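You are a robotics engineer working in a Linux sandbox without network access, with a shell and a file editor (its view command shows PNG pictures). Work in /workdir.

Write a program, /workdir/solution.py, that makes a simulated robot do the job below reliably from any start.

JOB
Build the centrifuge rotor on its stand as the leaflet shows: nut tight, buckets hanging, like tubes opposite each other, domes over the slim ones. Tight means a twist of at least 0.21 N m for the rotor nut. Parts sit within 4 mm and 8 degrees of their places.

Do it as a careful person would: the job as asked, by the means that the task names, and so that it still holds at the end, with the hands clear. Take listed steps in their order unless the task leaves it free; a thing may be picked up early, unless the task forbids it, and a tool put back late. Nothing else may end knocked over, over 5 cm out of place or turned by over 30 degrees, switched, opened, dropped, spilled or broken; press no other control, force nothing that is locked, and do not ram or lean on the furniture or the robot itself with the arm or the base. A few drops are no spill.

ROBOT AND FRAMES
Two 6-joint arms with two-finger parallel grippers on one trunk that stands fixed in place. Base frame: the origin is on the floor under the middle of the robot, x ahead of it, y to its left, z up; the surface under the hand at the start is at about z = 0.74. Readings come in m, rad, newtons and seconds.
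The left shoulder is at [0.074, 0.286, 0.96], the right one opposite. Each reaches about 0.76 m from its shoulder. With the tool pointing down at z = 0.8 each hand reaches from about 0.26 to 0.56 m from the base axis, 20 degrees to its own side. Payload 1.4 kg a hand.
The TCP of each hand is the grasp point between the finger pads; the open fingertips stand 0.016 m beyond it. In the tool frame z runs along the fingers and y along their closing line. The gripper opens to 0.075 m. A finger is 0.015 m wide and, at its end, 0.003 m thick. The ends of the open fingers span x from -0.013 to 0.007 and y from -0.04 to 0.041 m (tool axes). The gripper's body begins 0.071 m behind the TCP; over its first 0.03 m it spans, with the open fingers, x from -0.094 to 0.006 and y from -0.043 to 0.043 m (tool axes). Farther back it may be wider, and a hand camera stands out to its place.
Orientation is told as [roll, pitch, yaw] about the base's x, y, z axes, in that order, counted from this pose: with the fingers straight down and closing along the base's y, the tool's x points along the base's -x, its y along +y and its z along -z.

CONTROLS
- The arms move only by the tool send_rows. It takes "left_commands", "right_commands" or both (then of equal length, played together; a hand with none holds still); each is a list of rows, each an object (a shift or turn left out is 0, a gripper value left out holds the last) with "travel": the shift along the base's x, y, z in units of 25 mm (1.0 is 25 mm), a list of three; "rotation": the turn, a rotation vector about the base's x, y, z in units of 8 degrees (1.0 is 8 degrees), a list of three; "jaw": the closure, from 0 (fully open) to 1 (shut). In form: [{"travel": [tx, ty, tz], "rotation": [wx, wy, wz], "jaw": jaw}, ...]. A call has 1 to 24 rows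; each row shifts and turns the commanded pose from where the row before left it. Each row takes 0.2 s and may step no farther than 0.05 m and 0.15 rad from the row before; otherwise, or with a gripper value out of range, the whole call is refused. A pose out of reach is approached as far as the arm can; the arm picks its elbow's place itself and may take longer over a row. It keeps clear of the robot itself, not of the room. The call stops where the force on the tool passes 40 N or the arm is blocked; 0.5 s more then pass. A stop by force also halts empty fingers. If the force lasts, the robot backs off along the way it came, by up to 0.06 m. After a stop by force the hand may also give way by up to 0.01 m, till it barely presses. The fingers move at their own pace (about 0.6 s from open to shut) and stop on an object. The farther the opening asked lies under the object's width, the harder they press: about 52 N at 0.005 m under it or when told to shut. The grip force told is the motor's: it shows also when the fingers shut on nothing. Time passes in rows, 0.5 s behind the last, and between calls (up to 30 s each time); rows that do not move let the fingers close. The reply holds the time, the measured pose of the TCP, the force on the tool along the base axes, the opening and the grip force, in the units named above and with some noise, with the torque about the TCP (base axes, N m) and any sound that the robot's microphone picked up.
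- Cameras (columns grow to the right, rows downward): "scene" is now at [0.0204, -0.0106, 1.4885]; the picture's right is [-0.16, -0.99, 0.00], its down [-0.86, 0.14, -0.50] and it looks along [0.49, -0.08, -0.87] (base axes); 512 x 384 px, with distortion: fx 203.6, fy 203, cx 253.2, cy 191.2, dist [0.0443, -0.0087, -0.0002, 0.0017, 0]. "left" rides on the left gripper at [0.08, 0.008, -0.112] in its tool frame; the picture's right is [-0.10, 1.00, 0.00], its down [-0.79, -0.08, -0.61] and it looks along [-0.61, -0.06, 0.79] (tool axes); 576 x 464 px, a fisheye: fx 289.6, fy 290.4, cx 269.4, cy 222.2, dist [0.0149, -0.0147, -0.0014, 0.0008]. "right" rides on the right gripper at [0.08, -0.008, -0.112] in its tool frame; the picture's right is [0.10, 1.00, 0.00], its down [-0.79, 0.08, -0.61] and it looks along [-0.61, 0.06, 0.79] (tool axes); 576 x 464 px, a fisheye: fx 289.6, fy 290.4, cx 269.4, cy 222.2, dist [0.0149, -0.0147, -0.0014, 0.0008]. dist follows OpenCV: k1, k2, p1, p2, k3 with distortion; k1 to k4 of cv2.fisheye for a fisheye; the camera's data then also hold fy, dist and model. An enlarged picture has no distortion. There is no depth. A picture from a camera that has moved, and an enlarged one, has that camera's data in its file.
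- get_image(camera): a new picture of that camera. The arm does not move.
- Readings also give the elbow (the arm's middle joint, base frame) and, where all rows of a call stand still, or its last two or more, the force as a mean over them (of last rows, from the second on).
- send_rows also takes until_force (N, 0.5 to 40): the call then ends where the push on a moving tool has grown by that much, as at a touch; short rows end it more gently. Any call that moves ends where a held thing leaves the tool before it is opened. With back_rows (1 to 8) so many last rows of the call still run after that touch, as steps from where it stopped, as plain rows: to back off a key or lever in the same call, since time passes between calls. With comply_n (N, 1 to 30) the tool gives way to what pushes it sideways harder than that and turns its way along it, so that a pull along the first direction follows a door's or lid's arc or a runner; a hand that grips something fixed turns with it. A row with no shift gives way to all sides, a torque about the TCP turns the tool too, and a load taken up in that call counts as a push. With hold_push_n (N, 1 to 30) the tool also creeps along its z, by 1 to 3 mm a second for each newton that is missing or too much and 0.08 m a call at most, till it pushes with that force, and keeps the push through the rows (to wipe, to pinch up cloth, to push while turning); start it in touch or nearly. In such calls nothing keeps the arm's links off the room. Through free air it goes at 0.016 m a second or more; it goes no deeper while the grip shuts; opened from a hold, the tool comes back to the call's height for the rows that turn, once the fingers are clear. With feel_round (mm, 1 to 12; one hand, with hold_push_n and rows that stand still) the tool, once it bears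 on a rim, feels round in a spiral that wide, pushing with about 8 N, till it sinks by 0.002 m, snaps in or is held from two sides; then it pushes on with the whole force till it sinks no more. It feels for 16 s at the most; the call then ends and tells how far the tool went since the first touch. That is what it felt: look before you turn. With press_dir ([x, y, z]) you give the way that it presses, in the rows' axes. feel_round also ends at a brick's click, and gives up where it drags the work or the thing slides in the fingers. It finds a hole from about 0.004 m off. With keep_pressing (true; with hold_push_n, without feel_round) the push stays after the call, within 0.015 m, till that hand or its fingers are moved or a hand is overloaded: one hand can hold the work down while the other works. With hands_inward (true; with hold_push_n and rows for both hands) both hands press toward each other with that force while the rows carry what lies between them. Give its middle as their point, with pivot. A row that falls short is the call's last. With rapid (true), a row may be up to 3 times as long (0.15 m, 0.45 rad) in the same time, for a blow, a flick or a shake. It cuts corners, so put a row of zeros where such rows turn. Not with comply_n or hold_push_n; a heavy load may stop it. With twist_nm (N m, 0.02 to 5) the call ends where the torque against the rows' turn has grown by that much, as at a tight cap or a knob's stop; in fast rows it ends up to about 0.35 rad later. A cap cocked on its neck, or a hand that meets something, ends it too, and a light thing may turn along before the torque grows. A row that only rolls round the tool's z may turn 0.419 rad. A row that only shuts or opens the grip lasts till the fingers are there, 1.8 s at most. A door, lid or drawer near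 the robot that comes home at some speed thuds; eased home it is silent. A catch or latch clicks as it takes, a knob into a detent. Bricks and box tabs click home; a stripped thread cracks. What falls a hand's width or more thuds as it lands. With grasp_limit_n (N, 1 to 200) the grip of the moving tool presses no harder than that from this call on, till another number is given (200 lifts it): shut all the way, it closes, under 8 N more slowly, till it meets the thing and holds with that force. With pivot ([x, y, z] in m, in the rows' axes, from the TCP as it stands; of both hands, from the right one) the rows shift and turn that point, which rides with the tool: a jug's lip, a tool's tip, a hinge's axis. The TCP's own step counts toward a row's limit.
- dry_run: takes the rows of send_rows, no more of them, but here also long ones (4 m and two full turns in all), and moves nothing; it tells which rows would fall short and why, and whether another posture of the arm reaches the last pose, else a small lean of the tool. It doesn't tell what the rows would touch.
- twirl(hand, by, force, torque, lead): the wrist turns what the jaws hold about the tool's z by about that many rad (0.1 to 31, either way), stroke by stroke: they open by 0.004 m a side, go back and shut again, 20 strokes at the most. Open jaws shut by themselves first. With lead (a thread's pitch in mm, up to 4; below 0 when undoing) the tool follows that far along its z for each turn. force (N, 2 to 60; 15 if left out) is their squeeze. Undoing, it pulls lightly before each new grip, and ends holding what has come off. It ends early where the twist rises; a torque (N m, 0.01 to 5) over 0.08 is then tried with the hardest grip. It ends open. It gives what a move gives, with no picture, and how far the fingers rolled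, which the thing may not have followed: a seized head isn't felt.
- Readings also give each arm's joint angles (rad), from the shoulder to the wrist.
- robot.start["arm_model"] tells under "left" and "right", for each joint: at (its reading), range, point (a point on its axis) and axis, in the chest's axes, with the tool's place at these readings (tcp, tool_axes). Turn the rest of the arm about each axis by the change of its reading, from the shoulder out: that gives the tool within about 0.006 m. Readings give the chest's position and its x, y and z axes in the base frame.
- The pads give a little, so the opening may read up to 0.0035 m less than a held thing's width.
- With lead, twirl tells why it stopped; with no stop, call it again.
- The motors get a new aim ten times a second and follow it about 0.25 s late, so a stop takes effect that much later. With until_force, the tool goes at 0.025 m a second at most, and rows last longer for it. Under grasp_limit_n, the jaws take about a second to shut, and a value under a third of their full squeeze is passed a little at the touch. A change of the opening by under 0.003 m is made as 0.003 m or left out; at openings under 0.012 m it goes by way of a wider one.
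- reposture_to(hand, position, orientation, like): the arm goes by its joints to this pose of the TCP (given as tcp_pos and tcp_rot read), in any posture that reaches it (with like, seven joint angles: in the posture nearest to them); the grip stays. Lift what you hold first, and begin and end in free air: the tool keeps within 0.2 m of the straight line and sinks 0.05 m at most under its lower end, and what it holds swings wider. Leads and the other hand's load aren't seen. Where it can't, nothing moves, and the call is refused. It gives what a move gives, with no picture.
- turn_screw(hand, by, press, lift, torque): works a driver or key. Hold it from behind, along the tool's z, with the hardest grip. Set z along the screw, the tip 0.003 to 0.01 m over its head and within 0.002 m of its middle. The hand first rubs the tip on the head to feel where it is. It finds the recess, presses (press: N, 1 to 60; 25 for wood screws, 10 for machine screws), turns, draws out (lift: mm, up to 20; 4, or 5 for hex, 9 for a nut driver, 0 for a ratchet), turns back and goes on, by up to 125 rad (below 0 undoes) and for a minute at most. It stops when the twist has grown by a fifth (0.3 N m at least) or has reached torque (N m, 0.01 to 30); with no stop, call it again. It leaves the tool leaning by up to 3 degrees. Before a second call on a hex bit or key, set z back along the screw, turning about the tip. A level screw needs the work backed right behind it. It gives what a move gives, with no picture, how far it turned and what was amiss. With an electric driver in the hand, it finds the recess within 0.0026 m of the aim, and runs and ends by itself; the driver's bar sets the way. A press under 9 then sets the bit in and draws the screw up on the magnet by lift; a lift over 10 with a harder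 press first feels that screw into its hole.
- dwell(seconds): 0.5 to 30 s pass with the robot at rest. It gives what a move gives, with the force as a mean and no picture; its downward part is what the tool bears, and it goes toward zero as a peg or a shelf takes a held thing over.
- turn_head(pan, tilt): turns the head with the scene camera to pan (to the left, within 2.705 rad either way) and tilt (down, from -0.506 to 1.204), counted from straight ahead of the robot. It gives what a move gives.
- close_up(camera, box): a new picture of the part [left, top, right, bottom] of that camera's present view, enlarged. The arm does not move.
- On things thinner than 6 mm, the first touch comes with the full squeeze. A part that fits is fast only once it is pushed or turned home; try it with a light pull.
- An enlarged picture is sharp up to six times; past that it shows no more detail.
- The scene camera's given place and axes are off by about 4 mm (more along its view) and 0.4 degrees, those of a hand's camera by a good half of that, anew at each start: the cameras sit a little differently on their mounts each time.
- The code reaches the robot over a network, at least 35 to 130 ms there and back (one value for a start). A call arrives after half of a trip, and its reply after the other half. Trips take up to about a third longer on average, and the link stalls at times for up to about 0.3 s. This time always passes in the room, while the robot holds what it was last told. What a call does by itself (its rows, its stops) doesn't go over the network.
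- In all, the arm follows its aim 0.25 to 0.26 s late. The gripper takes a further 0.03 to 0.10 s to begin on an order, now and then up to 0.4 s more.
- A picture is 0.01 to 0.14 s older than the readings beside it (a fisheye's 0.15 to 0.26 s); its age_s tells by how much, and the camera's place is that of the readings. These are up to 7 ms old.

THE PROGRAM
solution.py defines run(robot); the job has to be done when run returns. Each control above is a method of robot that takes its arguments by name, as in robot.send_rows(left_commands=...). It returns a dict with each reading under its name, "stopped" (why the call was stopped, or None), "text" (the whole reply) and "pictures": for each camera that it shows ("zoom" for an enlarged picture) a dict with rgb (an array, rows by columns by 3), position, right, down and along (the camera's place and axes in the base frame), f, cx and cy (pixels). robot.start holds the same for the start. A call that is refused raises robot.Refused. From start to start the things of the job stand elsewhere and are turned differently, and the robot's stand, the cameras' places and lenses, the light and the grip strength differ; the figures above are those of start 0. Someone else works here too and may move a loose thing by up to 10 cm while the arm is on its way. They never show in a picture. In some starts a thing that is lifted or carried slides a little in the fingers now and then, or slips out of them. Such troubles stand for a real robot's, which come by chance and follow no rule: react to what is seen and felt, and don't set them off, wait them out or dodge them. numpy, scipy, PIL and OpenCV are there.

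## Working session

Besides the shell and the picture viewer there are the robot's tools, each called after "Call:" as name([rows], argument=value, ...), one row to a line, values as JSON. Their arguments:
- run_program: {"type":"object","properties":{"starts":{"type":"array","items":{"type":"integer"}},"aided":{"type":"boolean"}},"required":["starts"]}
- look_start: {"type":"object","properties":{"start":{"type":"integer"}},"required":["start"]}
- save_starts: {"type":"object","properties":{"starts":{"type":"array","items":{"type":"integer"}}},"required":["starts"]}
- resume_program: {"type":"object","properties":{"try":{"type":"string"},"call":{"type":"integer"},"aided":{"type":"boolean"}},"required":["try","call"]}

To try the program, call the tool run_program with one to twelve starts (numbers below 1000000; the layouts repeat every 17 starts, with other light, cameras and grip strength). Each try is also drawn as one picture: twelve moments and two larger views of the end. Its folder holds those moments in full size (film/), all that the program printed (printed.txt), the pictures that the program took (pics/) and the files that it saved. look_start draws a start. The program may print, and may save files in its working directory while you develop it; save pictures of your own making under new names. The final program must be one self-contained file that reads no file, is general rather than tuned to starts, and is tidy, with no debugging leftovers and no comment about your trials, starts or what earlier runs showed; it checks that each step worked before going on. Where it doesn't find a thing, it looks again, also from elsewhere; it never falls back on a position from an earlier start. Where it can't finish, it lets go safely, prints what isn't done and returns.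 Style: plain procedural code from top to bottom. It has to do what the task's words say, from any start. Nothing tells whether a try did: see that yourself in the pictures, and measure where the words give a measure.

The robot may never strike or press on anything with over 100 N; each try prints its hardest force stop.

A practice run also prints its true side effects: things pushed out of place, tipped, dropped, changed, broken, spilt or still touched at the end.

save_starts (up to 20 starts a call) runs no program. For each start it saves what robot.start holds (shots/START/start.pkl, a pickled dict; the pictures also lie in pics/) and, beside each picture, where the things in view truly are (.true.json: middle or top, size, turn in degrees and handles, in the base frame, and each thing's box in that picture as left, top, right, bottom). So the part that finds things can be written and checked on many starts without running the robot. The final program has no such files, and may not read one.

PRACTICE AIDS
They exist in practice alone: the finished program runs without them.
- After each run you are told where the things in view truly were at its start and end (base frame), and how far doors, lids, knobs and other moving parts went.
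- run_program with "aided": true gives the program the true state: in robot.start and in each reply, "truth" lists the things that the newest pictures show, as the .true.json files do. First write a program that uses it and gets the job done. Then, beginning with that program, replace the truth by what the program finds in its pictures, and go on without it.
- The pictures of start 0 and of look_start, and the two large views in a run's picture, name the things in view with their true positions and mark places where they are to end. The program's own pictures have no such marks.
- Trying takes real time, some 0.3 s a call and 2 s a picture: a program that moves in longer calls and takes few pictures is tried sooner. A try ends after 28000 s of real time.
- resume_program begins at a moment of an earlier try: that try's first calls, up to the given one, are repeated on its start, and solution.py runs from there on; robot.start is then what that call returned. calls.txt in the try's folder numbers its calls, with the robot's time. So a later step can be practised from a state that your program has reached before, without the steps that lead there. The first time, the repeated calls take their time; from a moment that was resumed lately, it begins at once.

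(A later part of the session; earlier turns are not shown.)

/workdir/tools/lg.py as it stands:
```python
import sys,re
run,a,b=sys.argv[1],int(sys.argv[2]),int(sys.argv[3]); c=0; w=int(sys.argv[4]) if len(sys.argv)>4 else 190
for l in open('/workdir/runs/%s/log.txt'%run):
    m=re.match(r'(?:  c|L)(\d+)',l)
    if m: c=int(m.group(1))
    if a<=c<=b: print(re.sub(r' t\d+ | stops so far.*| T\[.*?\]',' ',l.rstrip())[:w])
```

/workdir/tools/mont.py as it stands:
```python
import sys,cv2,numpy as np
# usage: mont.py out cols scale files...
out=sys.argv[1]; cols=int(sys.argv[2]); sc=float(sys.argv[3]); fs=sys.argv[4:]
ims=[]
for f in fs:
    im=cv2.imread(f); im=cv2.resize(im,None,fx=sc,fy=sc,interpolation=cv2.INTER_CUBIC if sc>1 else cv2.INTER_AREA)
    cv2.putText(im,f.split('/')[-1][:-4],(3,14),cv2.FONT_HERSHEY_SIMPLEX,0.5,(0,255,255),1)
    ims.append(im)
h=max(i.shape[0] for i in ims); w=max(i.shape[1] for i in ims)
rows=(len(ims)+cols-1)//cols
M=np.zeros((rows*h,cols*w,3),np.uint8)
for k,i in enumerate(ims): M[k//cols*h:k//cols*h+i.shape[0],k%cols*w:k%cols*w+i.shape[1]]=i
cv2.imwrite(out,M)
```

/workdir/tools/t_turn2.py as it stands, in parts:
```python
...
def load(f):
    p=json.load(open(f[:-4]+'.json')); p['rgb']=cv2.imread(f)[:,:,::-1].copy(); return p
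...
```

```bash
cd /workdir && python tools/mont.py view/a.png 2 1.0 runs/027_start103/ov/0280.jpg runs/027_start103/ov/0347.jpg runs/027_start103/ov/0362.jpg runs/027_start103/ov/0424.jpg; python tools/lg.py 027_start103 275 365 200
```

```text
L275 l f289 corr[-0.1 0.3 -0.1 -0.0 -0.0 0.0] fi0:93 st2:81 bl4:78 ye5:85 do8:95 nu9:79 wi10:71 wi11:77 sl12:72 sl13:66 yo14:41 bu15:76 bu16:85 bu17:50
  c276 l n10 d[-67.1 175.5 -20.0] r[1.3 6.0 -0.0] -> [256.8 449.9 1020.9] F[-0.8 -1.4 -0.8]  w74.9
  c277 r n10 d[35.6 167.7 14.1] r[0.2 -5.1 -0.1] -> [309.2 -280.4 1039.5] F[-0.3 0.5 0.1]  w74.9
L278 r f289 corr[0.1 0.1 0.9 0.1 -0.2 0.1] fi1:91 st2:78 bl3:92 bl4:87 ye5:90 ye6:87 do7:74 do8:68 nu9:77 wi10:78 wi11:76 sl13:68 yo14:63 bu15:76 bu16:75 bu17:77
L279 r f911 corr[0.7 0.1 -0.6 -0.1 0.2 -0.0] st2:89 nu9:94 yo14:86 bu15:80 bu16:87
L280 r f1389 corr[0.3 -0.4 -0.3 -0.0 0.0 0.0] bl4:92 wi10:72 wi11:73 sl13:76 bu17:94
L281 r f289 corr[0.0 0.3 0.5 0.1 -0.1 0.1] fi1:91 st2:80 bl3:90 bl4:92 ye5:89 ye6:87 do7:71 do8:68 nu9:77 wi10:80 wi11:77 sl12:64 sl13:69 yo14:63 bu15:74 bu16:73 bu17:77 bu19:90
== take c281 left bucket score1.19 tilt51 take5 put-75 seat [534.1 -100.2 769.8] axis [0.0 0.0 1.0]
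  c282 r n10 d[-37.5 -169.4 -17.0] r[0.2 5.5 -0.3] -> [260.6 -450.4 1022.9] F[-0.8 1.3 -0.7]  w74.9
  c283 l n17 d[334.0 -272.7 -123.4] r[2.2 -43.5 5.1] -> [571.0 163.9 892.5] F[-0.7 1.0 0.5]  w64.6
L284 l f289 corr[-0.1 1.1 0.1 0.1 0.1 -0.1] bu15:84 bu16:81
  c285 l n5 d[4.8 -2.9 -35.6] r[-0.1 -0.7 0.1] -> [579.0 161.0 860.3] F[0.5 0.3 0.8]  w64.6
L286 l f435 corr[0.0 -0.2 0.5 0.1 0.1 -0.1] bu15:87 bu16:89
  c287 l n5 d[-3.2 1.0 -24.6] r[0.4 0.7 0.1] -> [576.1 161.9 835.9] F[1.1 -0.9 -0.4]  w64.6
L288 l f426 corr[0.1 0.2 -0.0 0.1 0.1 -0.0] bu15:82 bu16:78
  c289 l n4 d[-0.3 0.1 -1.4] r[-0.0 -0.1 -0.3] -> [576.1 162.0 834.9] F[-0.4 0.0 0.4]  w64.6
  c290 l n1 d[0.0 0.0 0.0] r[0.0 0.0 0.0] -> [575.9 162.8 833.5] F[-0.1 0.1 -0.1]  w48.3
== take -> True
== set_in c290 left bucket score1.19 tilt51 take5 put-75 seat [534.1 -100.2 769.8] axis [0.0 0.0 1.0]
  c291 l n5 d[-0.0 0.0 31.4] r[0.0 0.0 0.0] -> [567.2 165.8 848.3] F[0.1 -0.1 -2.3]  w48.3
  c292 l n4 d[8.7 -2.3 17.0] r[-0.8 -2.5 0.1] -> [576.5 161.3 865.7] F[0.8 -0.2 -1.0]  w48.3
  c293 l n19 d[-27.6 -250.9 106.6] r[2.7 -2.7 -79.8] -> [537.3 -89.6 975.2] F[-1.4 0.9 -2.5]  w48.3
  c294 l n4 d[-5.6 -3.1 -9.9] r[1.5 -1.4 -1.0] -> [529.6 -92.8 960.0] F[-0.4 0.4 -1.0]  w48.3
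  c295 l n4 d[1.5 1.0 5.4] r[-0.3 -0.9 0.6] -> [531.2 -93.5 965.4] F[2.1 -1.2 -0.9]  w48.3
L296 l f375 corr[-0.8 1.7 -1.6 0.2 -0.2 0.1] bl3:84 bl4:72 ye5:91 ye6:92 do7:62 nu9:90 yo14:77 bu15:88 bu17:77 bu19:20
     held bucket at [534.1 -100.9 914.5] lean[-0.1 -0.1] yaw1.4 inhand[-1.8 1.2 11.1 52.3 0.1] ([0.545, -0.082, 0.915], -174.0, 0)
  c297 l n4 d[1.1 0.6 -19.9] r[-0.0 0.0 -1.8] -> [530.5 -91.2 952.4] F[0.7 -0.8 -0.3]  w48.3
  c298 l n4 d[1.0 -0.1 -8.5] r[0.5 0.2 -0.4] -> [530.8 -91.2 941.8] F[-1.0 1.2 -0.9]  w48.3
L299 l f421 corr[-1.6 -1.2 0.9 0.2 -0.1 -0.2] bl3:80 bl4:83 ye5:89 ye6:90 do7:58 nu9:93 wi11:75 yo14:82 bu15:91 bu17:84 bu19:19
     held bucket at [532.7 -101.5 893.4] lean[-0.3 -0.2] yaw-0.6 inhand[-1.7 1.2 11.1 52.3 0.0] ([0.544, -0.084, 0.893], -177.0, 0)
  c300 l n4 d[2.2 1.5 -1.7] r[-0.2 0.3 0.2] -> [531.6 -90.5 939.6] F[-1.2 0.8 -1.7]  w48.3
L301 l f426 corr[-0.2 -0.5 -0.1 0.2 -0.1 -0.2] bl3:80 bl4:80 ye5:89 ye6:89 do7:65 nu9:93 wi11:64 yo14:80 bu15:90 bu17:80 bu19:16
     held bucket at [534.9 -100.1 890.2] lean[-0.2 -0.3] yaw-0.4 inhand[-1.8 1.2 11.1 52.2 0.1] ([0.546, -0.082, 0.89], -176.0, 0)
  c302 l n5 d[-0.1 0.0 -8.0] r[-0.3 0.1 0.1] -> [532.5 -91.3 935.2] F[0.1 0.3 -0.1]  w48.3
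  c303 l n5 d[0.0 -0.0 -8.0] r[-0.0 -0.0 0.0] -> [532.6 -91.5 926.5] F[-0.4 -0.4 0.2]  w48.3
  c304 l n5 d[0.0 -0.0 -8.0] r[-0.0 -0.0 0.0] -> [532.4 -90.7 918.4] F[1.2 0.6 -0.2]  w48.3
  c305 l n7 d[0.1 -0.1 -24.0] r[-0.0 -0.0 0.0] -> [531.9 -90.5 896.8] F[0.9 -0.3 0.5]  w48.3
  c306 l n6 d[0.1 -0.1 -21.8] r[-0.0 -0.0 0.0] -> [532.1 -90.9 874.7] F[-0.4 -0.1 -0.4]  w48.3
  c307 l n5 d[0.0 -0.0 -8.0] r[-0.0 -0.0 0.0] -> [531.6 -90.7 866.2] F[-1.0 -0.1 -0.4]  w48.3
  c308 l n4 d[0.0 -0.0 -2.2] r[0.0 -0.0 0.0] -> [530.8 -90.7 863.1] F[-0.1 -0.6 -1.7]  w48.3
L309 l f480 corr[0.3 0.0 -0.1 0.1 -0.2 0.0] st2:68 bl4:62 ye6:65 nu9:84 wi10:78 wi11:68 sl12:60 sl13:58 yo14:75 bu15:84 bu17:57 bu19:18
     held bucket at [534.6 -100.0 813.7] lean[-0.0 -0.0] yaw-0.6 inhand[-1.8 1.2 11.1 52.3 -0.0] ([0.546, -0.082, 0.814], -177.0, 0)
  c310 l n1 d[0.0 0.0 0.0] r[0.0 0.0 0.0] -> [533.8 -92.6 865.5] F[-0.3 -0.1 -0.4]  w65.3
  c311 l n6 d[-0.1 0.1 40.0] r[0.0 0.0 0.0] -> [535.3 -93.8 903.5] F[-0.3 0.4 -1.6]  w65.3
L312 l f451 corr[0.0 -0.4 -0.1 0.3 -0.1 -0.1] bl3:78 bl4:89 ye5:80 ye6:80 nu9:92 wi10:69 wi11:84 sl12:64 sl13:58 yo14:82 bu15:81 bu17:75 bu19:15
== set_in -> True
   OFF bucket [0.3 0.3 0.1] match 0.8100558659217877
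   bucket         est [534.9 -100.2 814.0] lean[-0.1 -0.1] yaw -0.6 | ([0.546, -0.083, 0.814], -177.0, 0, [0.77, 0.858])
   yoke           est [459.7 -99.9 840.1] lean[0.0 -0.1] yaw -0.3 | ([0.471, -0.087, 0.84], -86.0, 0, [0.825, 0.855])
== take c312 left bucket score1.36 tilt28 take-20 put-25 seat [460.1 -24.9 769.8] axis [0.0 0.0 1.0]
  c313 l n4 d[-0.0 0.0 7.4] r[0.0 0.0 0.0] -> [535.1 -93.5 910.4] F[-0.1 0.4 -0.6]  w65.3
  c314 l n15 d[9.6 339.5 -24.0] r[17.1 20.4 57.0] -> [569.3 243.1 898.0] F[-0.1 0.0 -1.1]  w65.3
L315 l f289 corr[-0.3 -1.1 0.4 -0.1 0.0 -0.2] st2:80 wi11:70 sl13:34 yo14:45 bu15:68 bu16:72 bu19:21
  c316 l n6 d[2.7 1.8 -41.1] r[-0.0 1.1 0.6] -> [572.0 243.9 858.8] F[-0.6 0.5 0.4]  w65.3
L317 l f486 corr[-0.2 -0.0 -0.3 -0.0 -0.0 -0.1] bu16:84
  c318 l n5 d[-0.4 -0.2 -21.3] r[-0.1 -0.2 0.1] -> [572.3 243.4 837.0] F[1.5 0.2 0.0]  w65.3
L319 l f463 corr[-0.2 0.2 0.1 0.1 0.0 -0.0] bu16:81
  c320 l n4 d[-0.8 -0.2 -1.7] r[-0.0 -0.1 -0.1] -> [570.5 243.6 834.0] F[0.3 -1.2 0.2]  w65.3
  c321 l n4 d[0.8 -0.0 1.3] r[0.1 -0.2 -0.2] -> [570.6 243.9 834.2] F[-0.2 0.3 0.9]  w65.3
  c322 l n4 d[0.8 -0.3 1.1] r[0.1 -0.2 -0.1] -> [570.9 243.8 834.8] F[-1.7 -0.3 0.1]  w65.3
  c323 l n1 d[0.0 0.0 0.0] r[0.0 0.0 0.0] -> [571.2 244.1 835.0] F[-1.1 -0.2 0.8]  w49.3
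== take -> True
== set_in c323 left bucket score1.36 tilt28 take-20 put-25 seat [460.1 -24.8 769.8] axis [0.0 0.0 1.0]
  c324 l n4 d[-0.0 -0.0 21.8] r[-0.0 0.0 0.0] -> [564.3 244.7 843.6] F[-0.3 0.5 -1.8]  w49.3
  c325 l n4 d[6.8 -0.0 13.6] r[-0.2 -2.1 -0.0] -> [572.5 244.1 859.3] F[-0.3 0.2 -1.2]  w49.3
  c326 l n14 d[-97.6 -282.6 112.3] r[-1.5 1.5 -5.2] -> [461.0 -22.2 977.0] F[-1.0 1.8 -3.3]  w49.3
  c327 l n4 d[-3.9 -2.3 -10.0] r[-0.3 1.0 0.0] -> [457.3 -22.9 966.8] F[1.4 0.0 -0.6]  w49.3
L328 l f430 corr[1.5 0.9 -0.1 0.2 -0.1 0.0] st2:79 bl4:88 nu9:85 wi10:89 wi11:92 sl12:80 sl13:89 yo14:77 bu15:80 bu16:72 bu17:77
     held bucket at [461.9 -21.7 916.3] lean[-0.1 -0.3] yaw89.0 inhand[0.6 1.3 7.0 28.0 0.1] ([0.468, -0.009, 0.916], -87.0, 0)
  c329 l n5 d[-2.1 -3.0 -21.5] r[-0.4 0.1 0.7] -> [456.5 -24.6 942.2] F[0.6 -1.4 -0.6]  w49.3
  c330 l n4 d[-0.0 0.0 3.0] r[-0.1 -0.6 -0.1] -> [456.4 -25.1 943.6] F[1.0 -1.0 -0.7]  w49.3
L331 l f465 corr[-0.4 0.1 -0.3 0.1 0.1 0.0] st2:79 bl4:89 nu9:85 wi10:88 wi11:90 sl12:70 sl13:88 yo14:78 bu15:81 bu16:70 bu17:83
     held bucket at [459.0 -25.0 892.7] lean[0.2 -0.1] yaw90.0 inhand[0.5 1.2 7.2 28.1 0.0] ([0.465, -0.012, 0.892], -86.0, 0)
  c332 l n4 d[0.4 0.5 -8.0] r[-0.1 -0.3 -0.4] -> [456.0 -24.2 935.6] F[0.9 -0.9 -1.0]  w49.3
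  c333 l n5 d[-0.0 -0.0 -8.0] r[-0.0 0.0 0.0] -> [456.5 -24.1 928.2] F[0.9 -0.5 -1.0]  w49.3
  c334 l n5 d[-0.0 -0.0 -8.0] r[-0.0 -0.0 0.0] -> [456.1 -24.3 920.8] F[0.8 -0.9 -0.7]  w49.3
  c335 l n7 d[-0.0 -0.1 -24.0] r[-0.0 -0.0 0.0] -> [455.8 -23.7 900.4] F[0.7 0.1 -1.7]  w49.3
  c336 l n7 d[-0.0 -0.1 -24.0] r[-0.0 -0.0 0.0] -> [456.0 -24.5 879.1] F[0.8 0.2 -1.7]  w49.3
  c337 l n4 d[-0.0 -0.0 -2.8] r[-0.0 -0.0 0.0] -> [456.4 -24.8 876.3] F[0.2 1.0 -0.6]  w49.3
  c338 l n5 d[-0.0 -0.0 -8.0] r[-0.0 -0.0 0.0] -> [456.4 -24.5 868.4] F[-0.9 0.2 -0.4]  w49.3
  c339 l n4 d[-0.0 -0.0 -3.1] r[-0.0 -0.0 0.0] -> [456.5 -24.7 865.8] F[-0.3 -0.2 -0.9]  w49.3
L340 l f502 corr[-0.0 -0.2 0.8 0.1 0.0 -0.2] st2:70 nu9:82 wi10:74 yo14:77 bu15:79 bu16:83 bu17:55
     held bucket at [460.1 -25.5 816.1] lean[-0.4 0.4] yaw89.3 inhand[0.5 1.2 7.4 28.2 0.1] ([0.466, -0.013, 0.816], -86.0, 1)
  c341 l n1 d[0.0 0.0 0.0] r[0.0 0.0 0.0] -> [457.7 -25.4 867.0] F[-0.2 -0.7 -0.1]  w65.3
  c342 l n6 d[0.0 0.1 40.0] r[0.0 0.0 0.0] -> [458.1 -25.6 903.0] F[-0.7 0.3 -0.4]  w65.3
L343 l f509 corr[-0.3 -0.2 -0.2 0.0 -0.0 -0.1] st2:66 nu9:80 yo14:76 bu15:75 bu16:84 bu17:76
== set_in -> True
   OFF bucket [0.9 0.1 0.4] match 0.845360824742268
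   bucket         est [459.9 -25.0 813.9] lean[0.3 -0.2] yaw 88.9 | ([0.466, -0.013, 0.814], -86.0, 0, [0.77, 0.858])
   yoke           est [459.2 -99.3 840.2] lean[0.0 -0.1] yaw -0.3 | ([0.471, -0.087, 0.84], -86.0, 0, [0.825, 0.855])
  c344 l n4 d[0.0 0.0 9.9] r[0.0 0.0 0.0] -> [458.4 -26.8 913.3] F[0.0 1.4 -0.5]  w65.3
  c345 l n20 d[-230.0 474.3 103.4] r[6.4 20.4 24.6] -> [259.9 448.2 1023.5] F[0.1 -0.8 -0.4]  w74.9
  c346 r n18 d[406.3 184.2 -146.3] r[10.2 -11.9 63.6] -> [530.9 -345.3 918.2] F[-1.9 0.9 0.8]  w74.9  right hand out of reach, approached as far as the arm can: row 10 (row 10: joint 4 at its end (1 i
L347 r f1199 corr[2.1 1.0 -0.5 -0.1 -0.5 0.1] fi1:96 wi10:9 wi11:9 sl13:8 bu19:2
  c348 r n13 d[-265.5 -120.2 103.8] r[-6.6 7.5 -41.4] -> [264.5 -450.5 1021.5] F[0.0 -1.0 -1.3]  w74.9
  c349 l n10 d[64.7 -174.3 16.4] r[-1.8 -5.0 -0.1] -> [308.2 280.3 1039.4] F[-0.4 1.2 -0.3]  w74.9
L350 l f289 corr[0.8 0.7 0.4 0.1 0.0 0.1] fi0:96 st2:73 bl4:78 ye5:85 do8:89 nu9:83 wi10:72 wi11:74 sl12:53 sl13:70 yo14:40 bu15:60 bu16:74 bu17:55
L351 l f312 corr[-0.0 -0.0 0.3 -0.0 0.0 -0.0] st2:91 bl3:84 do7:74 do8:70
L352 l f303 corr[0.0 0.0 0.0 0.0 -0.0 -0.0]
L353 l f299 corr[-0.1 -0.3 0.0 -0.0 -0.0 -0.0] st2:79 bl3:96 ye5:86 do7:69 do8:69 yo14:56 bu16:100
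L354 l f319 corr[-0.0 0.0 -0.0 0.0 -0.0 -0.0] bl3:89 do7:71 do8:71
L355 l f289 corr[0.2 0.2 -0.0 0.0 0.0 0.0] fi0:95 st2:68 bl4:81 ye5:86 do8:88 nu9:87 wi10:70 wi11:74 sl12:53 sl13:70 yo14:40 bu15:68 bu16:77 bu17:49
  c356 l n10 d[-63.8 174.7 -18.6] r[2.1 4.9 0.0] -> [261.0 449.1 1021.5] F[-0.7 0.3 -0.8]  w74.9
  c357 r n10 d[33.3 170.0 17.2] r[-0.2 -5.0 -0.5] -> [305.1 -280.0 1040.7] F[-0.3 0.2 -0.7]  w74.9
L358 r f289 corr[-1.1 0.2 0.4 0.1 -0.1 0.1] fi1:91 st2:70 bl3:90 bl4:88 ye5:92 ye6:90 do7:76 do8:69 nu9:71 wi10:79 wi11:81 sl12:76 sl13:73 yo14:62 bu15:79 bu16:76 bu17:76
L359 r f1403 corr[0.5 -0.4 -0.5 -0.0 0.1 0.0] bl4:93 wi10:62 wi11:74 sl13:84 bu17:94
L360 r f289 corr[-0.1 0.1 0.5 0.1 -0.1 0.1] fi1:92 st2:70 bl3:90 bl4:88 ye5:92 ye6:92 do7:72 do8:68 nu9:72 wi10:80 wi11:78 sl12:76 sl13:70 yo14:62 bu15:73 bu16:76 bu17:79 bu20:90
  c361 r n17 d[376.0 14.3 -162.9] r[7.3 -7.7 63.4] -> [542.7 -286.8 929.8] F[-1.2 0.8 -0.7]  w74.9  right hand out of reach, approached as far as the arm can: row 9 (row 9: joint 4 at its end (1 is at
L362 r f1042 corr[1.9 0.8 -3.8 -0.1 -0.1 -0.0] fi1:96 wi10:9 wi11:7 sl13:5 bu20:8
  c363 r n14 d[-272.7 -178.4 95.6] r[-6.2 9.2 -40.2] -> [264.4 -450.4 1029.8] F[0.7 -0.9 0.6]  w74.9
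  c364 l n10 d[63.5 -175.4 18.1] r[-2.2 -5.1 -0.3] -> [309.6 281.8 1040.1] F[-1.5 0.8 -0.9]  w74.9
L365 l f289 corr[-0.1 0.1 0.2 -0.0 0.0 -0.1] fi0:96 st2:66 bl4:81 ye5:89 do8:88 nu9:80 wi10:68 wi11:76 sl12:56 sl13:69 yo14:39 bu15:63 bu16:82 bu17:51
```

View /workdir/view/a.png

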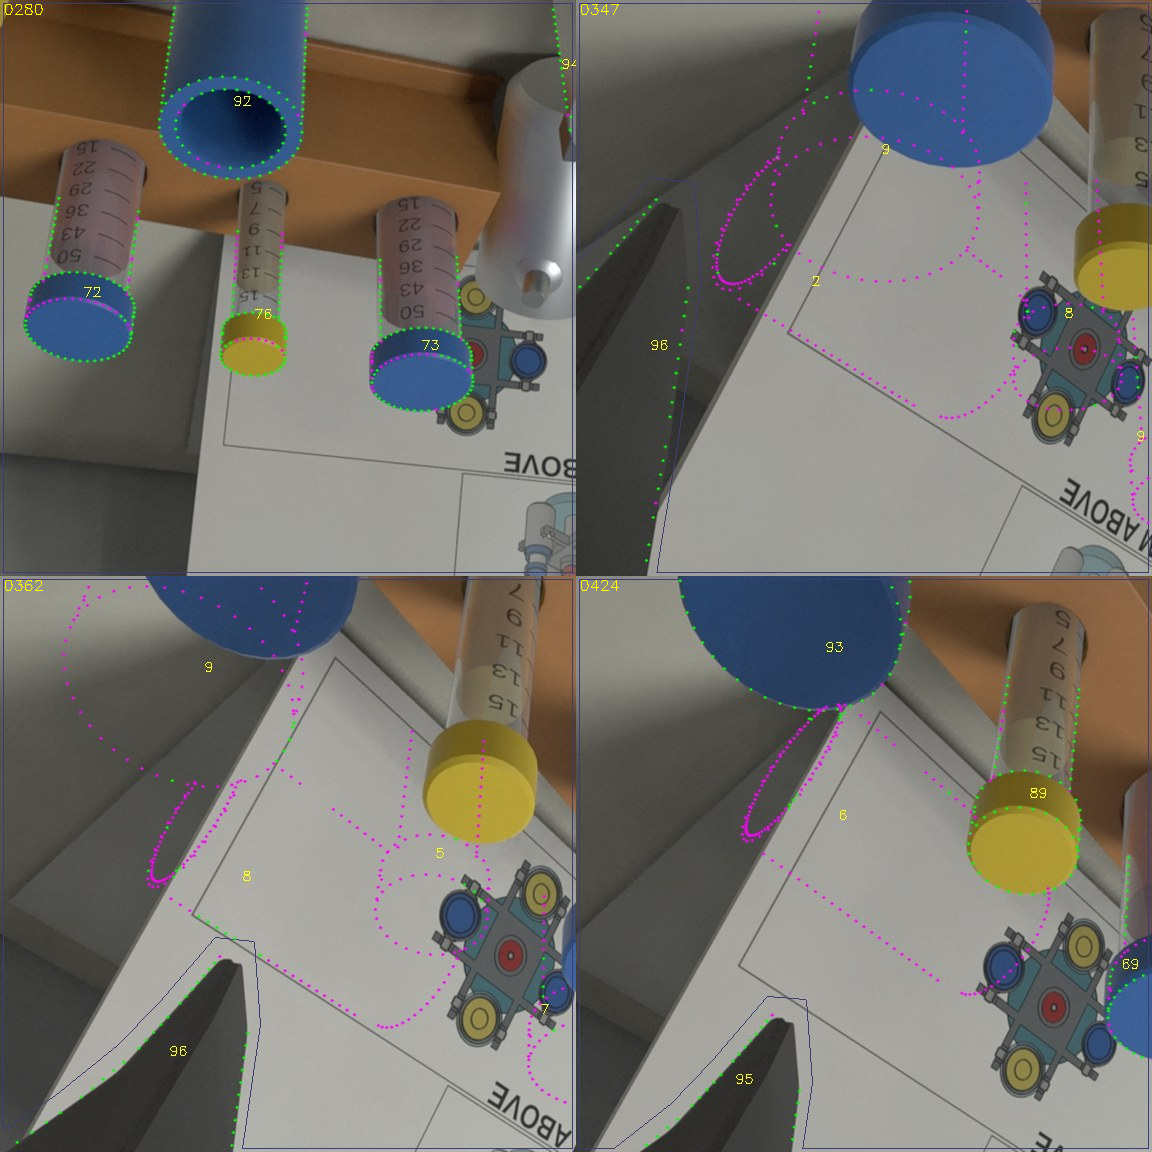

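```bash
cd /workdir && ls runs/027_start103 runs/027_start103/film; python tools/mont.py view/a.png 2 1.0 runs/027_start103/ov/0275.jpg runs/027_start103/ov/0278.jpg runs/027_start103/ov/0350.jpg runs/027_start103/ov/0279.jpg; python tools/lg.py 027_start103 262 275 220; cat tools/tr.py; python tools/tr.py 027_start103 270 282 bucket
```

```text
runs/027_start103:
calls.txt
ck
film
film.png
lk
log.txt
moves.pkl
ov
pics
printed.txt
solution.py

runs/027_start103/film:
00_0s.png
01_40s.png
02_64s.png
03_102s.png
04_147s.png
05_188s.png
06_271s.png
07_336s.png
08_467s.png
09_640s.png
10_712s.png
11_828s.png
L262 l f289 corr[1.3 -2.1 -0.7 -0.1 0.2 -0.0] bu16:86 bu18:79
  c263 l n5 d[-0.3 8.0 -38.5] r[-0.5 0.4 0.7] -> [622.8 319.6 860.8] F[0.1 0.7 0.6]  w65.3
L264 l f451 corr[-0.5 -0.2 -0.1 -0.1 0.1 -0.1] bu16:100 bu18:80
  c265 l n5 d[-1.5 -0.3 -24.1] r[-0.0 0.1 -0.5] -> [620.8 320.0 835.1] F[-0.5 -0.3 -0.2]  w65.3
L266 l f434 corr[-0.0 0.0 0.2 0.1 0.0 -0.0] bu16:96 bu18:85
  c267 l n1 d[0.0 0.0 0.0] r[0.0 0.0 0.0] -> [620.7 319.8 833.7] F[-0.6 0.3 0.4]  w48.3
== take -> True
== set_in c267 left bucket score1.19 tilt48 take45 put-35 seat [534.4 -100.3 769.8] axis [0.0 0.0 1.0]
  c268 l n4 d[-0.0 -0.0 22.0] r[-0.0 0.0 0.0] -> [611.9 320.6 838.1] F[0.1 -0.2 -1.9]  w48.3
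  c269 l n4 d[8.7 -0.1 18.1] r[0.2 -2.5 0.2] -> [622.1 318.8 858.2] F[-1.4 0.5 -1.1]  w48.3
  c270 l n20 d[-68.7 -422.3 117.2] r[1.9 -1.7 -78.0] -> [572.5 77.2 956.8] F[-1.0 0.8 -1.4]  w14.4 stopped in row 11 (left hand): the held thing left the tool; the commanded pose is now the measured one stopped in row 11
== set_in -> False
   OFF bucket [183.1 93.6 2.3] match None
   bucket         est [581.3 76.3 907.3] lean[-42.7 -0.1] yaw 32.6 | ([0.577, 0.184, 0.784], -96.0, 0, [0.74, 0.828])
   yoke           est [459.5 -99.8 840.1] lean[0.1 -0.1] yaw -0.4 | ([0.471, -0.087, 0.84], -86.0, 0, [0.825, 0.855])
  c271 l n15 d[-271.5 184.0 78.5] r[0.2 35.5 -0.8] -> [311.7 279.7 1040.7] F[-0.6 -0.2 0.8]  w74.9
L272 l f289 corr[0.4 -0.0 0.5 0.1 -0.1 -0.2] fi0:92 st2:82 bl4:74 ye5:80 do8:98 nu9:82 wi10:73 wi11:79 sl12:67 sl13:68 yo14:41 bu15:77 bu16:87 bu17:50
L273 l f311 corr[0.1 -0.1 0.1 -0.0 0.1 0.0] st2:92 bl3:81 do7:73 do8:72 yo14:40
L274 l f307 corr[-0.0 0.0 -0.0 0.0 0.0 0.0]
L275 l f289 corr[-0.1 0.3 -0.1 -0.0 -0.0 0.0] fi0:93 st2:81 bl4:78 ye5:85 do8:95 nu9:79 wi10:71 wi11:77 sl12:72 sl13:66 yo14:41 bu15:76 bu16:85 bu17:50
import pickle,sys,glob
run,a,b,name=sys.argv[1],int(sys.argv[2]),int(sys.argv[3]),sys.argv[4]
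for k in sorted(int(f.split('/')[-1][:-4]) for f in glob.glob('/workdir/runs/%s/lk/*.pkl'%run)):
    if a<=k<=b:
        st,side,pic,truth=pickle.load(open('/workdir/runs/%s/lk/%d.pkl'%(run,k),'rb'))
        print(k,side[0],int(pic['f']),[(q['centre'],q['yaw'],q['tilt']) for q in truth or [] if name in q['name']])
272 l 289 [([0.597, -0.145, 0.773], -81.0, 77), ([0.562, 0.263, 0.784], -81.0, 0), ([0.577, 0.185, 0.784], -96.0, 0), ([0.476, -0.161, 0.814], -86.0, 0)]
273 l 311 [([0.597, -0.145, 0.773], -81.0, 77), ([0.562, 0.263, 0.784], -81.0, 0), ([0.577, 0.185, 0.784], -96.0, 0), ([0.476, -0.161, 0.814], -86.0, 0)]
274 l 307 [([0.597, -0.145, 0.773], -81.0, 77), ([0.562, 0.263, 0.784], -81.0, 0), ([0.577, 0.185, 0.784], -96.0, 0), ([0.476, -0.161, 0.814], -86.0, 0)]
275 l 289 [([0.597, -0.145, 0.773], -81.0, 77), ([0.562, 0.263, 0.784], -81.0, 0), ([0.577, 0.185, 0.784], -96.0, 0), ([0.476, -0.161, 0.814], -86.0, 0)]
278 r 289 [([0.597, -0.145, 0.773], -81.0, 77), ([0.562, 0.263, 0.784], -81.0, 0), ([0.577, 0.185, 0.784], -96.0, 0), ([0.476, -0.161, 0.814], -86.0, 0)]
279 r 911 [([0.597, -0.145, 0.773], -81.0, 77), ([0.562, 0.263, 0.784], -81.0, 0), ([0.577, 0.185, 0.784], -96.0, 0), ([0.476, -0.161, 0.814], -86.0, 0)]
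280 r 1389 [([0.597, -0.145, 0.773], -81.0, 77), ([0.562, 0.263, 0.784], -81.0, 0), ([0.577, 0.185, 0.784], -96.0, 0), ([0.476, -0.161, 0.814], -86.0, 0)]
281 r 289 [([0.597, -0.145, 0.773], -81.0, 77), ([0.562, 0.263, 0.784], -81.0, 0), ([0.577, 0.185, 0.784], -96.0, 0), ([0.476, -0.161, 0.814], -86.0, 0)]
```

View /workdir/view/a.png

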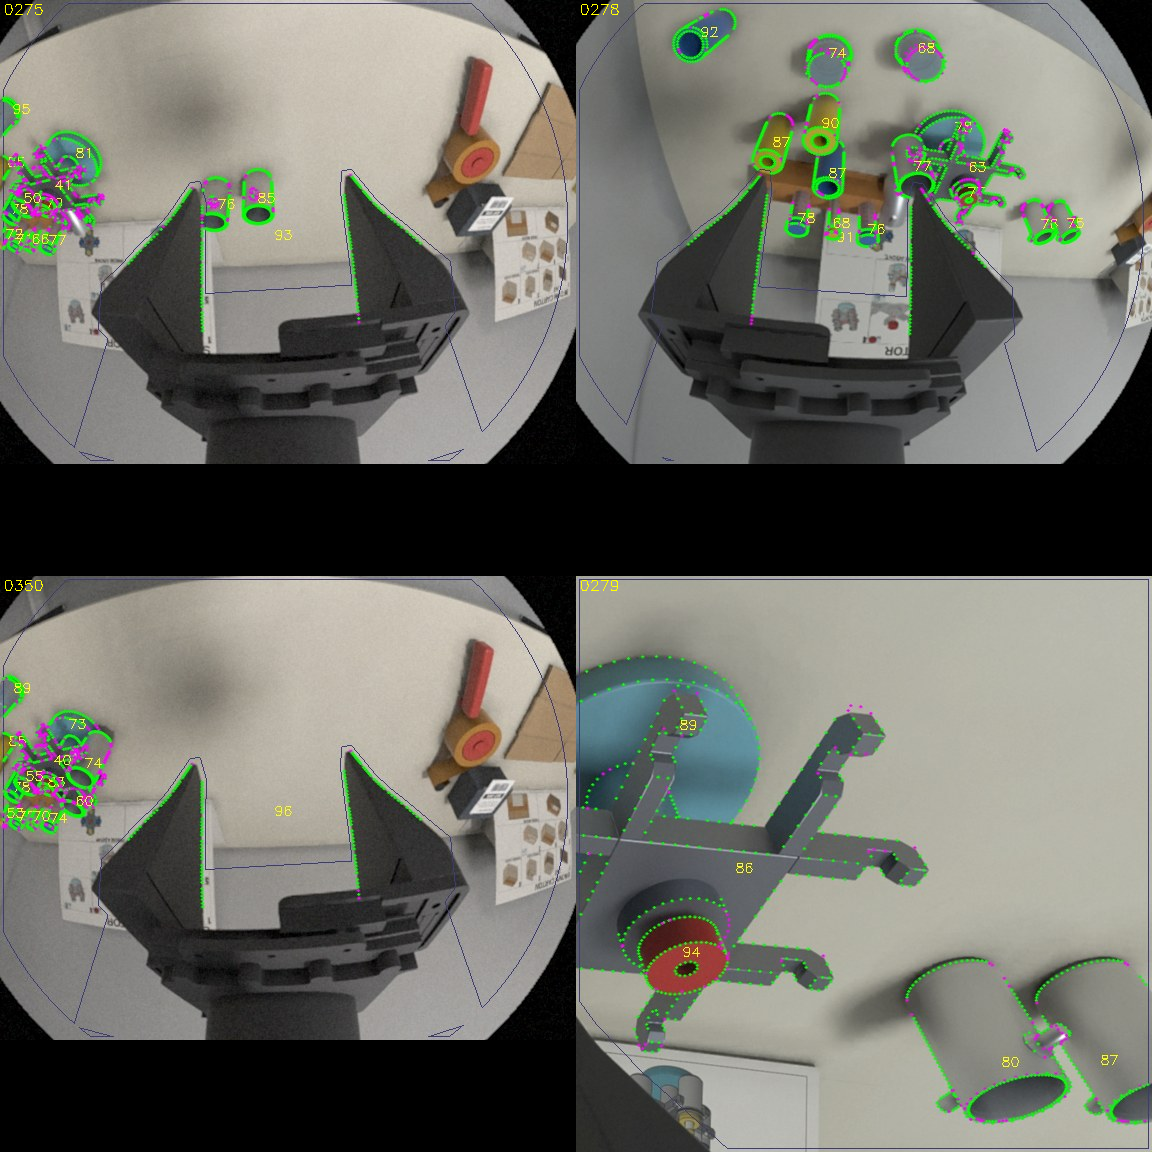

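```bash
cd /workdir && cat > tools/drops.py <<'E'
"""where lost parts came to rest"""
import pickle,sys,glob,re,numpy as np
NAME={'bucket':'bucket','yellow adapter':'adapter','blue adapter':'adapter','slim tube':'tube','wide tube':'tube','dome':'dome','nut':'nut','yoke':'yoke'}
for d in sorted(sum([glob.glob('/workdir/runs/%s*'%a) for a in sys.argv[1:]],[])):
    try: L=open(d+'/log.txt').read().split('\n')
    except: continue
    ks=sorted(int(f.split('/')[-1][:-4]) for f in glob.glob(d+'/lk/*.pkl'))
    kind=None; ev=[]
    for i,l in enumerate(L):
        m=re.match(r'== set_in c\d+ \w+ (.*?) score',l)
        if m: kind=m.group(1)
        if 'left the tool' in l or l.startswith('== DROP'):
            ll=l if 'left the tool' in l else L[i+1]
            m=re.match(r'\s+c(\d+) .* d\[(.*?)\].*-> \[(.*?)\]',ll)
            if m and (not ev or ev[-1][0]!=int(m.group(1))): ev.append((int(m.group(1)),kind,m.group(2),m.group(3),'drop' if l.startswith('==') else 'slip'))
    print(d.split('/')[-1],open(d+'/printed.txt').read().strip().replace('\n',' | ')[:150])
    for c,kind,dd,at,how in ev:
        def truth(k): return [q for q in pickle.load(open(d+'/lk/%d.pkl'%k,'rb'))[3] or [] if NAME[kind] in q['name']]
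        before=[q for k in [k for k in ks if k<c][-25:] for q in truth(k)]
        new={}
        for k in [k for k in ks if k>c][:22]:
            for q in truth(k):
                if all(np.linalg.norm(np.subtract(q['centre'],b['centre']))>.006 for b in before) and not new: new[k]=(q['centre'],q['yaw'],q['tilt'])
        print('   c%d %s %-14s way[%s] hand at [%s] -> %s'%(c,how,kind,dd,at,new))
E
python tools/drops.py 024 025 026 027
```

```text
024_start4 FAIL Unfinished('a blue adapter could not be put into its place')
025_start4 DONE
026_start0 FAIL hang_buckets Unfinished('a bucket could not be put into its place') | FAIL insert_adapters Unfinished('a yellow adapter could not be put into its
   c74 drop nut            way[182.8 348.5 77.0] hand at [485.1 -36.9 917.1] -> {}
   c118 drop bucket         way[-157.5 -476.8 65.1] hand at [491.4 -101.6 1007.4] -> {120: ([0.656, 0.352, 0.765], 160.0, 90)}
   c192 slip bucket         way[0.0 0.0 0.0] hand at [551.0 22.3 855.4] -> {196: ([0.56, -0.012, 0.814], -169.0, 0)}
   c1027 drop wide tube      way[-122.0 31.3 -18.0] hand at [441.1 -172.4 984.3] -> {1045: ([0.441, -0.163, 0.912], -29.0, 2)}
   c1071 drop slim tube      way[-140.9 -31.0 -21.8] hand at [418.0 -287.9 981.3] -> {1074: ([0.51, -0.322, 0.75], 160.0, 88)}
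026_start11 FAIL fasten_nut Unfinished('a nut was not found') | FAIL hang_buckets Unfinished('a bucket could not be put into its place') | FAIL insert_tubes Unfin
   c60 drop nut            way[57.6 414.2 41.0] hand at [467.2 -34.1 919.6] -> {}
   c107 drop bucket         way[-89.4 -193.0 12.8] hand at [484.8 -92.5 989.3] -> {109: ([0.524, 0.161, 0.765], 38.0, 90)}
   c340 drop blue adapter   way[105.5 203.1 124.6] hand at [543.1 -20.0 987.4] -> {342: ([0.461, -0.194, 0.787], -106.0, 0)}
   c556 drop slim tube      way[-127.8 383.4 15.6] hand at [395.0 -49.3 1014.9] -> {558: ([0.44, -0.177, 0.75], -143.0, 88)}
   c580 drop wide tube      way[-219.4 -98.6 31.0] hand at [320.8 -457.2 986.0] -> {603: ([0.327, -0.457, 0.91], -128.0, 1)}
026_start13 FAIL hang_buckets Unfinished('a bucket could not be put into its place') | FAIL insert_adapters Unfinished('a blue adapter could not be put into its p
   c71 drop nut            way[225.7 381.8 132.5] hand at [505.4 -67.7 917.3] -> {98: ([0.508, -0.065, 0.872], 64.0, 0)}
   c110 drop bucket         way[-120.3 -465.5 54.8] hand at [471.6 -109.9 1009.3] -> {112: ([0.524, 0.371, 0.765], -101.0, 90)}
   c127 drop bucket         way[18.6 -295.2 75.7] hand at [564.9 -91.8 1007.1] -> {129: ([0.589, 0.272, 0.784], -101.0, 0)}
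   c182 drop bucket         way[17.5 -78.3 13.8] hand at [550.0 15.6 985.3] -> {184: ([0.517, 0.077, 0.784], -97.0, 0)}
   c986 slip blue adapter   way[16.1 340.6 121.1] hand at [465.5 -418.7 956.2] -> {988: ([0.487, -0.387, 0.761], 130.0, 90)}
   c1445 drop slim tube      way[-120.8 -73.2 -19.9] hand at [473.1 -348.7 982.6] -> {1462: ([0.465, -0.358, 0.917], -115.0, 1)}
026_start2 FAIL hang_buckets Unfinished('a bucket could not be put into its place') | FAIL insert_tubes Unfinished('a wide tube could not be put into its place')
   c200 drop bucket         way[-20.2 -344.5 114.5] hand at [459.7 -1.6 981.8] -> {202: ([0.564, 0.368, 0.765], 108.0, 90)}
   c486 drop wide tube      way[-57.6 314.1 8.3] hand at [532.9 -79.5 1024.1] -> {488: ([0.881, -0.226, 0.756], -171.0, 88)}
   c748 drop slim tube      way[-188.4 235.3 74.6] hand at [387.8 -94.6 1025.0] -> {750: ([0.441, -0.281, 0.75], -175.0, 88)}
   c1420 drop dome           way[80.0 143.7 162.3] hand at [475.4 -158.7 986.1] -> {1422: ([0.416, -0.282, 0.77], -94.0, 0)}
026_start3 FAIL insert_tubes Unfinished('a wide tube was not found')
   c63 drop yoke           way[113.2 -266.6 39.8] hand at [489.0 -54.4 947.2] -> {80: ([0.471, -0.05, 0.897], -122.0, 0)}
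   c204 drop bucket         way[-38.1 -321.4 115.9] hand at [517.5 8.8 981.2] -> {206: ([0.454, 0.311, 0.765], -47.0, 90)}
   c456 drop wide tube      way[-52.3 362.0 8.1] hand at [505.5 -1.2 1022.3] -> {458: ([0.878, -0.429, 0.756], -171.0, 88)}
   c724 drop dome           way[191.4 100.4 157.5] hand at [531.1 -102.4 981.4] -> {726: ([0.44, -0.206, 0.767], 168.0, 93)}
026_start5 FAIL fasten_nut Unfinished('a nut was not found') | FAIL hang_buckets Unfinished('a bucket could not be put into its place') | FAIL insert_adapters Un
   c31 drop yoke           way[82.4 -236.7 47.0] hand at [480.9 -70.9 949.8] -> {33: ([0.413, 0.096, 0.755], -96.0, 0)}
   c76 slip nut            way[148.4 304.6 104.6] hand at [354.7 -288.3 872.4] -> {}
   c213 drop bucket         way[-36.2 -179.4 115.1] hand at [505.0 -0.2 985.6] -> {215: ([0.54, 0.178, 0.784], -90.0, 0)}
   c407 drop yellow adapter way[94.0 180.2 27.2] hand at [529.6 -104.9 986.9] -> {425: ([0.54, -0.097, 0.919], -70.0, 0)}
   c451 drop yellow adapter way[-2.9 219.2 122.8] hand at [428.9 -142.1 989.1] -> {453: ([0.391, -0.306, 0.761], -131.0, 90)}
   c1283 drop slim tube      way[-104.0 -51.2 35.4] hand at [438.0 -347.3 984.8] -> {1301: ([0.447, -0.343, 0.916], -78.0, 2)}
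   c1366 drop dome           way[184.7 -30.5 50.8] hand at [527.5 -104.0 979.1] -> {1368: ([0.095, -0.069, 0.167], 139.0, 93)}
026_start6 FAIL hang_buckets Unfinished('a bucket could not be put into its place')
   c58 drop nut            way[120.3 346.9 53.2] hand at [498.9 -42.1 918.2] -> {}
   c162 drop bucket         way[-12.9 -114.0 113.2] hand at [542.3 33.3 982.0] -> {164: ([0.559, 0.063, 0.765], -175.0, 90)}
   c814 drop blue adapter   way[84.3 200.7 22.8] hand at [532.4 25.8 1004.0] -> {816: ([0.456, -0.153, 0.787], -173.0, 0)}
   c943 drop wide tube      way[-38.7 361.1 16.8] hand at [529.7 20.5 1021.0] -> {945: ([0.387, -0.425, 0.756], -116.0, 88)}
   c1137 drop dome           way[233.7 68.8 157.7] hand at [558.4 -76.8 978.7] -> {1139: ([0.351, -0.125, 0.77], -105.0, 0)}
026_start9 FAIL insert_adapters Unfinished('a yellow adapter has fallen where no hand can take it') | FAIL insert_tubes Unfinished('a wide tube could not be put 
   c64 drop nut            way[195.6 293.0 129.8] hand at [489.4 -62.5 921.2] -> {}
   c333 drop yellow adapter way[51.3 150.3 121.3] hand at [514.2 -132.6 992.3] -> {335: ([0.565, -0.167, 0.761], 149.0, 90)}
027_start100 The nut is tightened with 0.43 N m. | DONE
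027_start101 The nut is tightened with 0.48 N m. | DONE
   c281 slip bucket         way[0.2 0.8 109.9] hand at [581.7 180.0 935.0] -> {286: ([0.58, 0.2, 0.784], -92.0, 0)}
   c347 slip bucket         way[-170.9 -309.4 128.3] hand at [416.8 -44.1 1001.9] -> {351: ([0.415, -0.041, 0.814], -167.0, 0)}
   c392 slip blue adapter   way[0.3 -0.5 139.5] hand at [501.7 -186.2 967.7] -> {397: ([0.438, -0.132, 0.761], -120.0, 90)}
027_start102 The nut is tightened with 0.44 N m. | DONE
   c609 slip dome           way[0.3 -0.2 53.2] hand at [335.3 -127.5 849.9] -> {614: ([0.318, -0.137, 0.77], -55.0, 0)}
027_start103 The nut is tightened with 0.54 N m. | FAIL hang_buckets Unfinished('a bucket could not be put into its place')
   c270 slip bucket         way[-68.7 -422.3 117.2] hand at [572.5 77.2 956.8] -> {272: ([0.597, -0.145, 0.773], -81.0, 77)}
027_start104 The nut is tightened with 0.46 N m. | DONE
027_start105 The nut is tightened with 0.50 N m. | DONE
   c29 slip blue adapter   way[0.3 0.0 22.2] hand at [411.7 -182.8 857.9] -> {}
027_start106 The nut is tightened with 0.52 N m. | DONE
027_start107 The nut is tightened with 0.53 N m. | DONE
027_start108 The nut is tightened with 0.47 N m. | DONE
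027_start109 The nut is tightened with 0.49 N m. | DONE
027_start110 The nut is tightened with 0.59 N m. | DONE
   c400 slip yellow adapter way[-13.9 349.4 142.4] hand at [462.7 -221.5 987.2] -> {402: ([0.471, -0.296, 0.787], -81.0, 0)}
027_start111 The nut is tightened with 0.42 N m. | DONE
```

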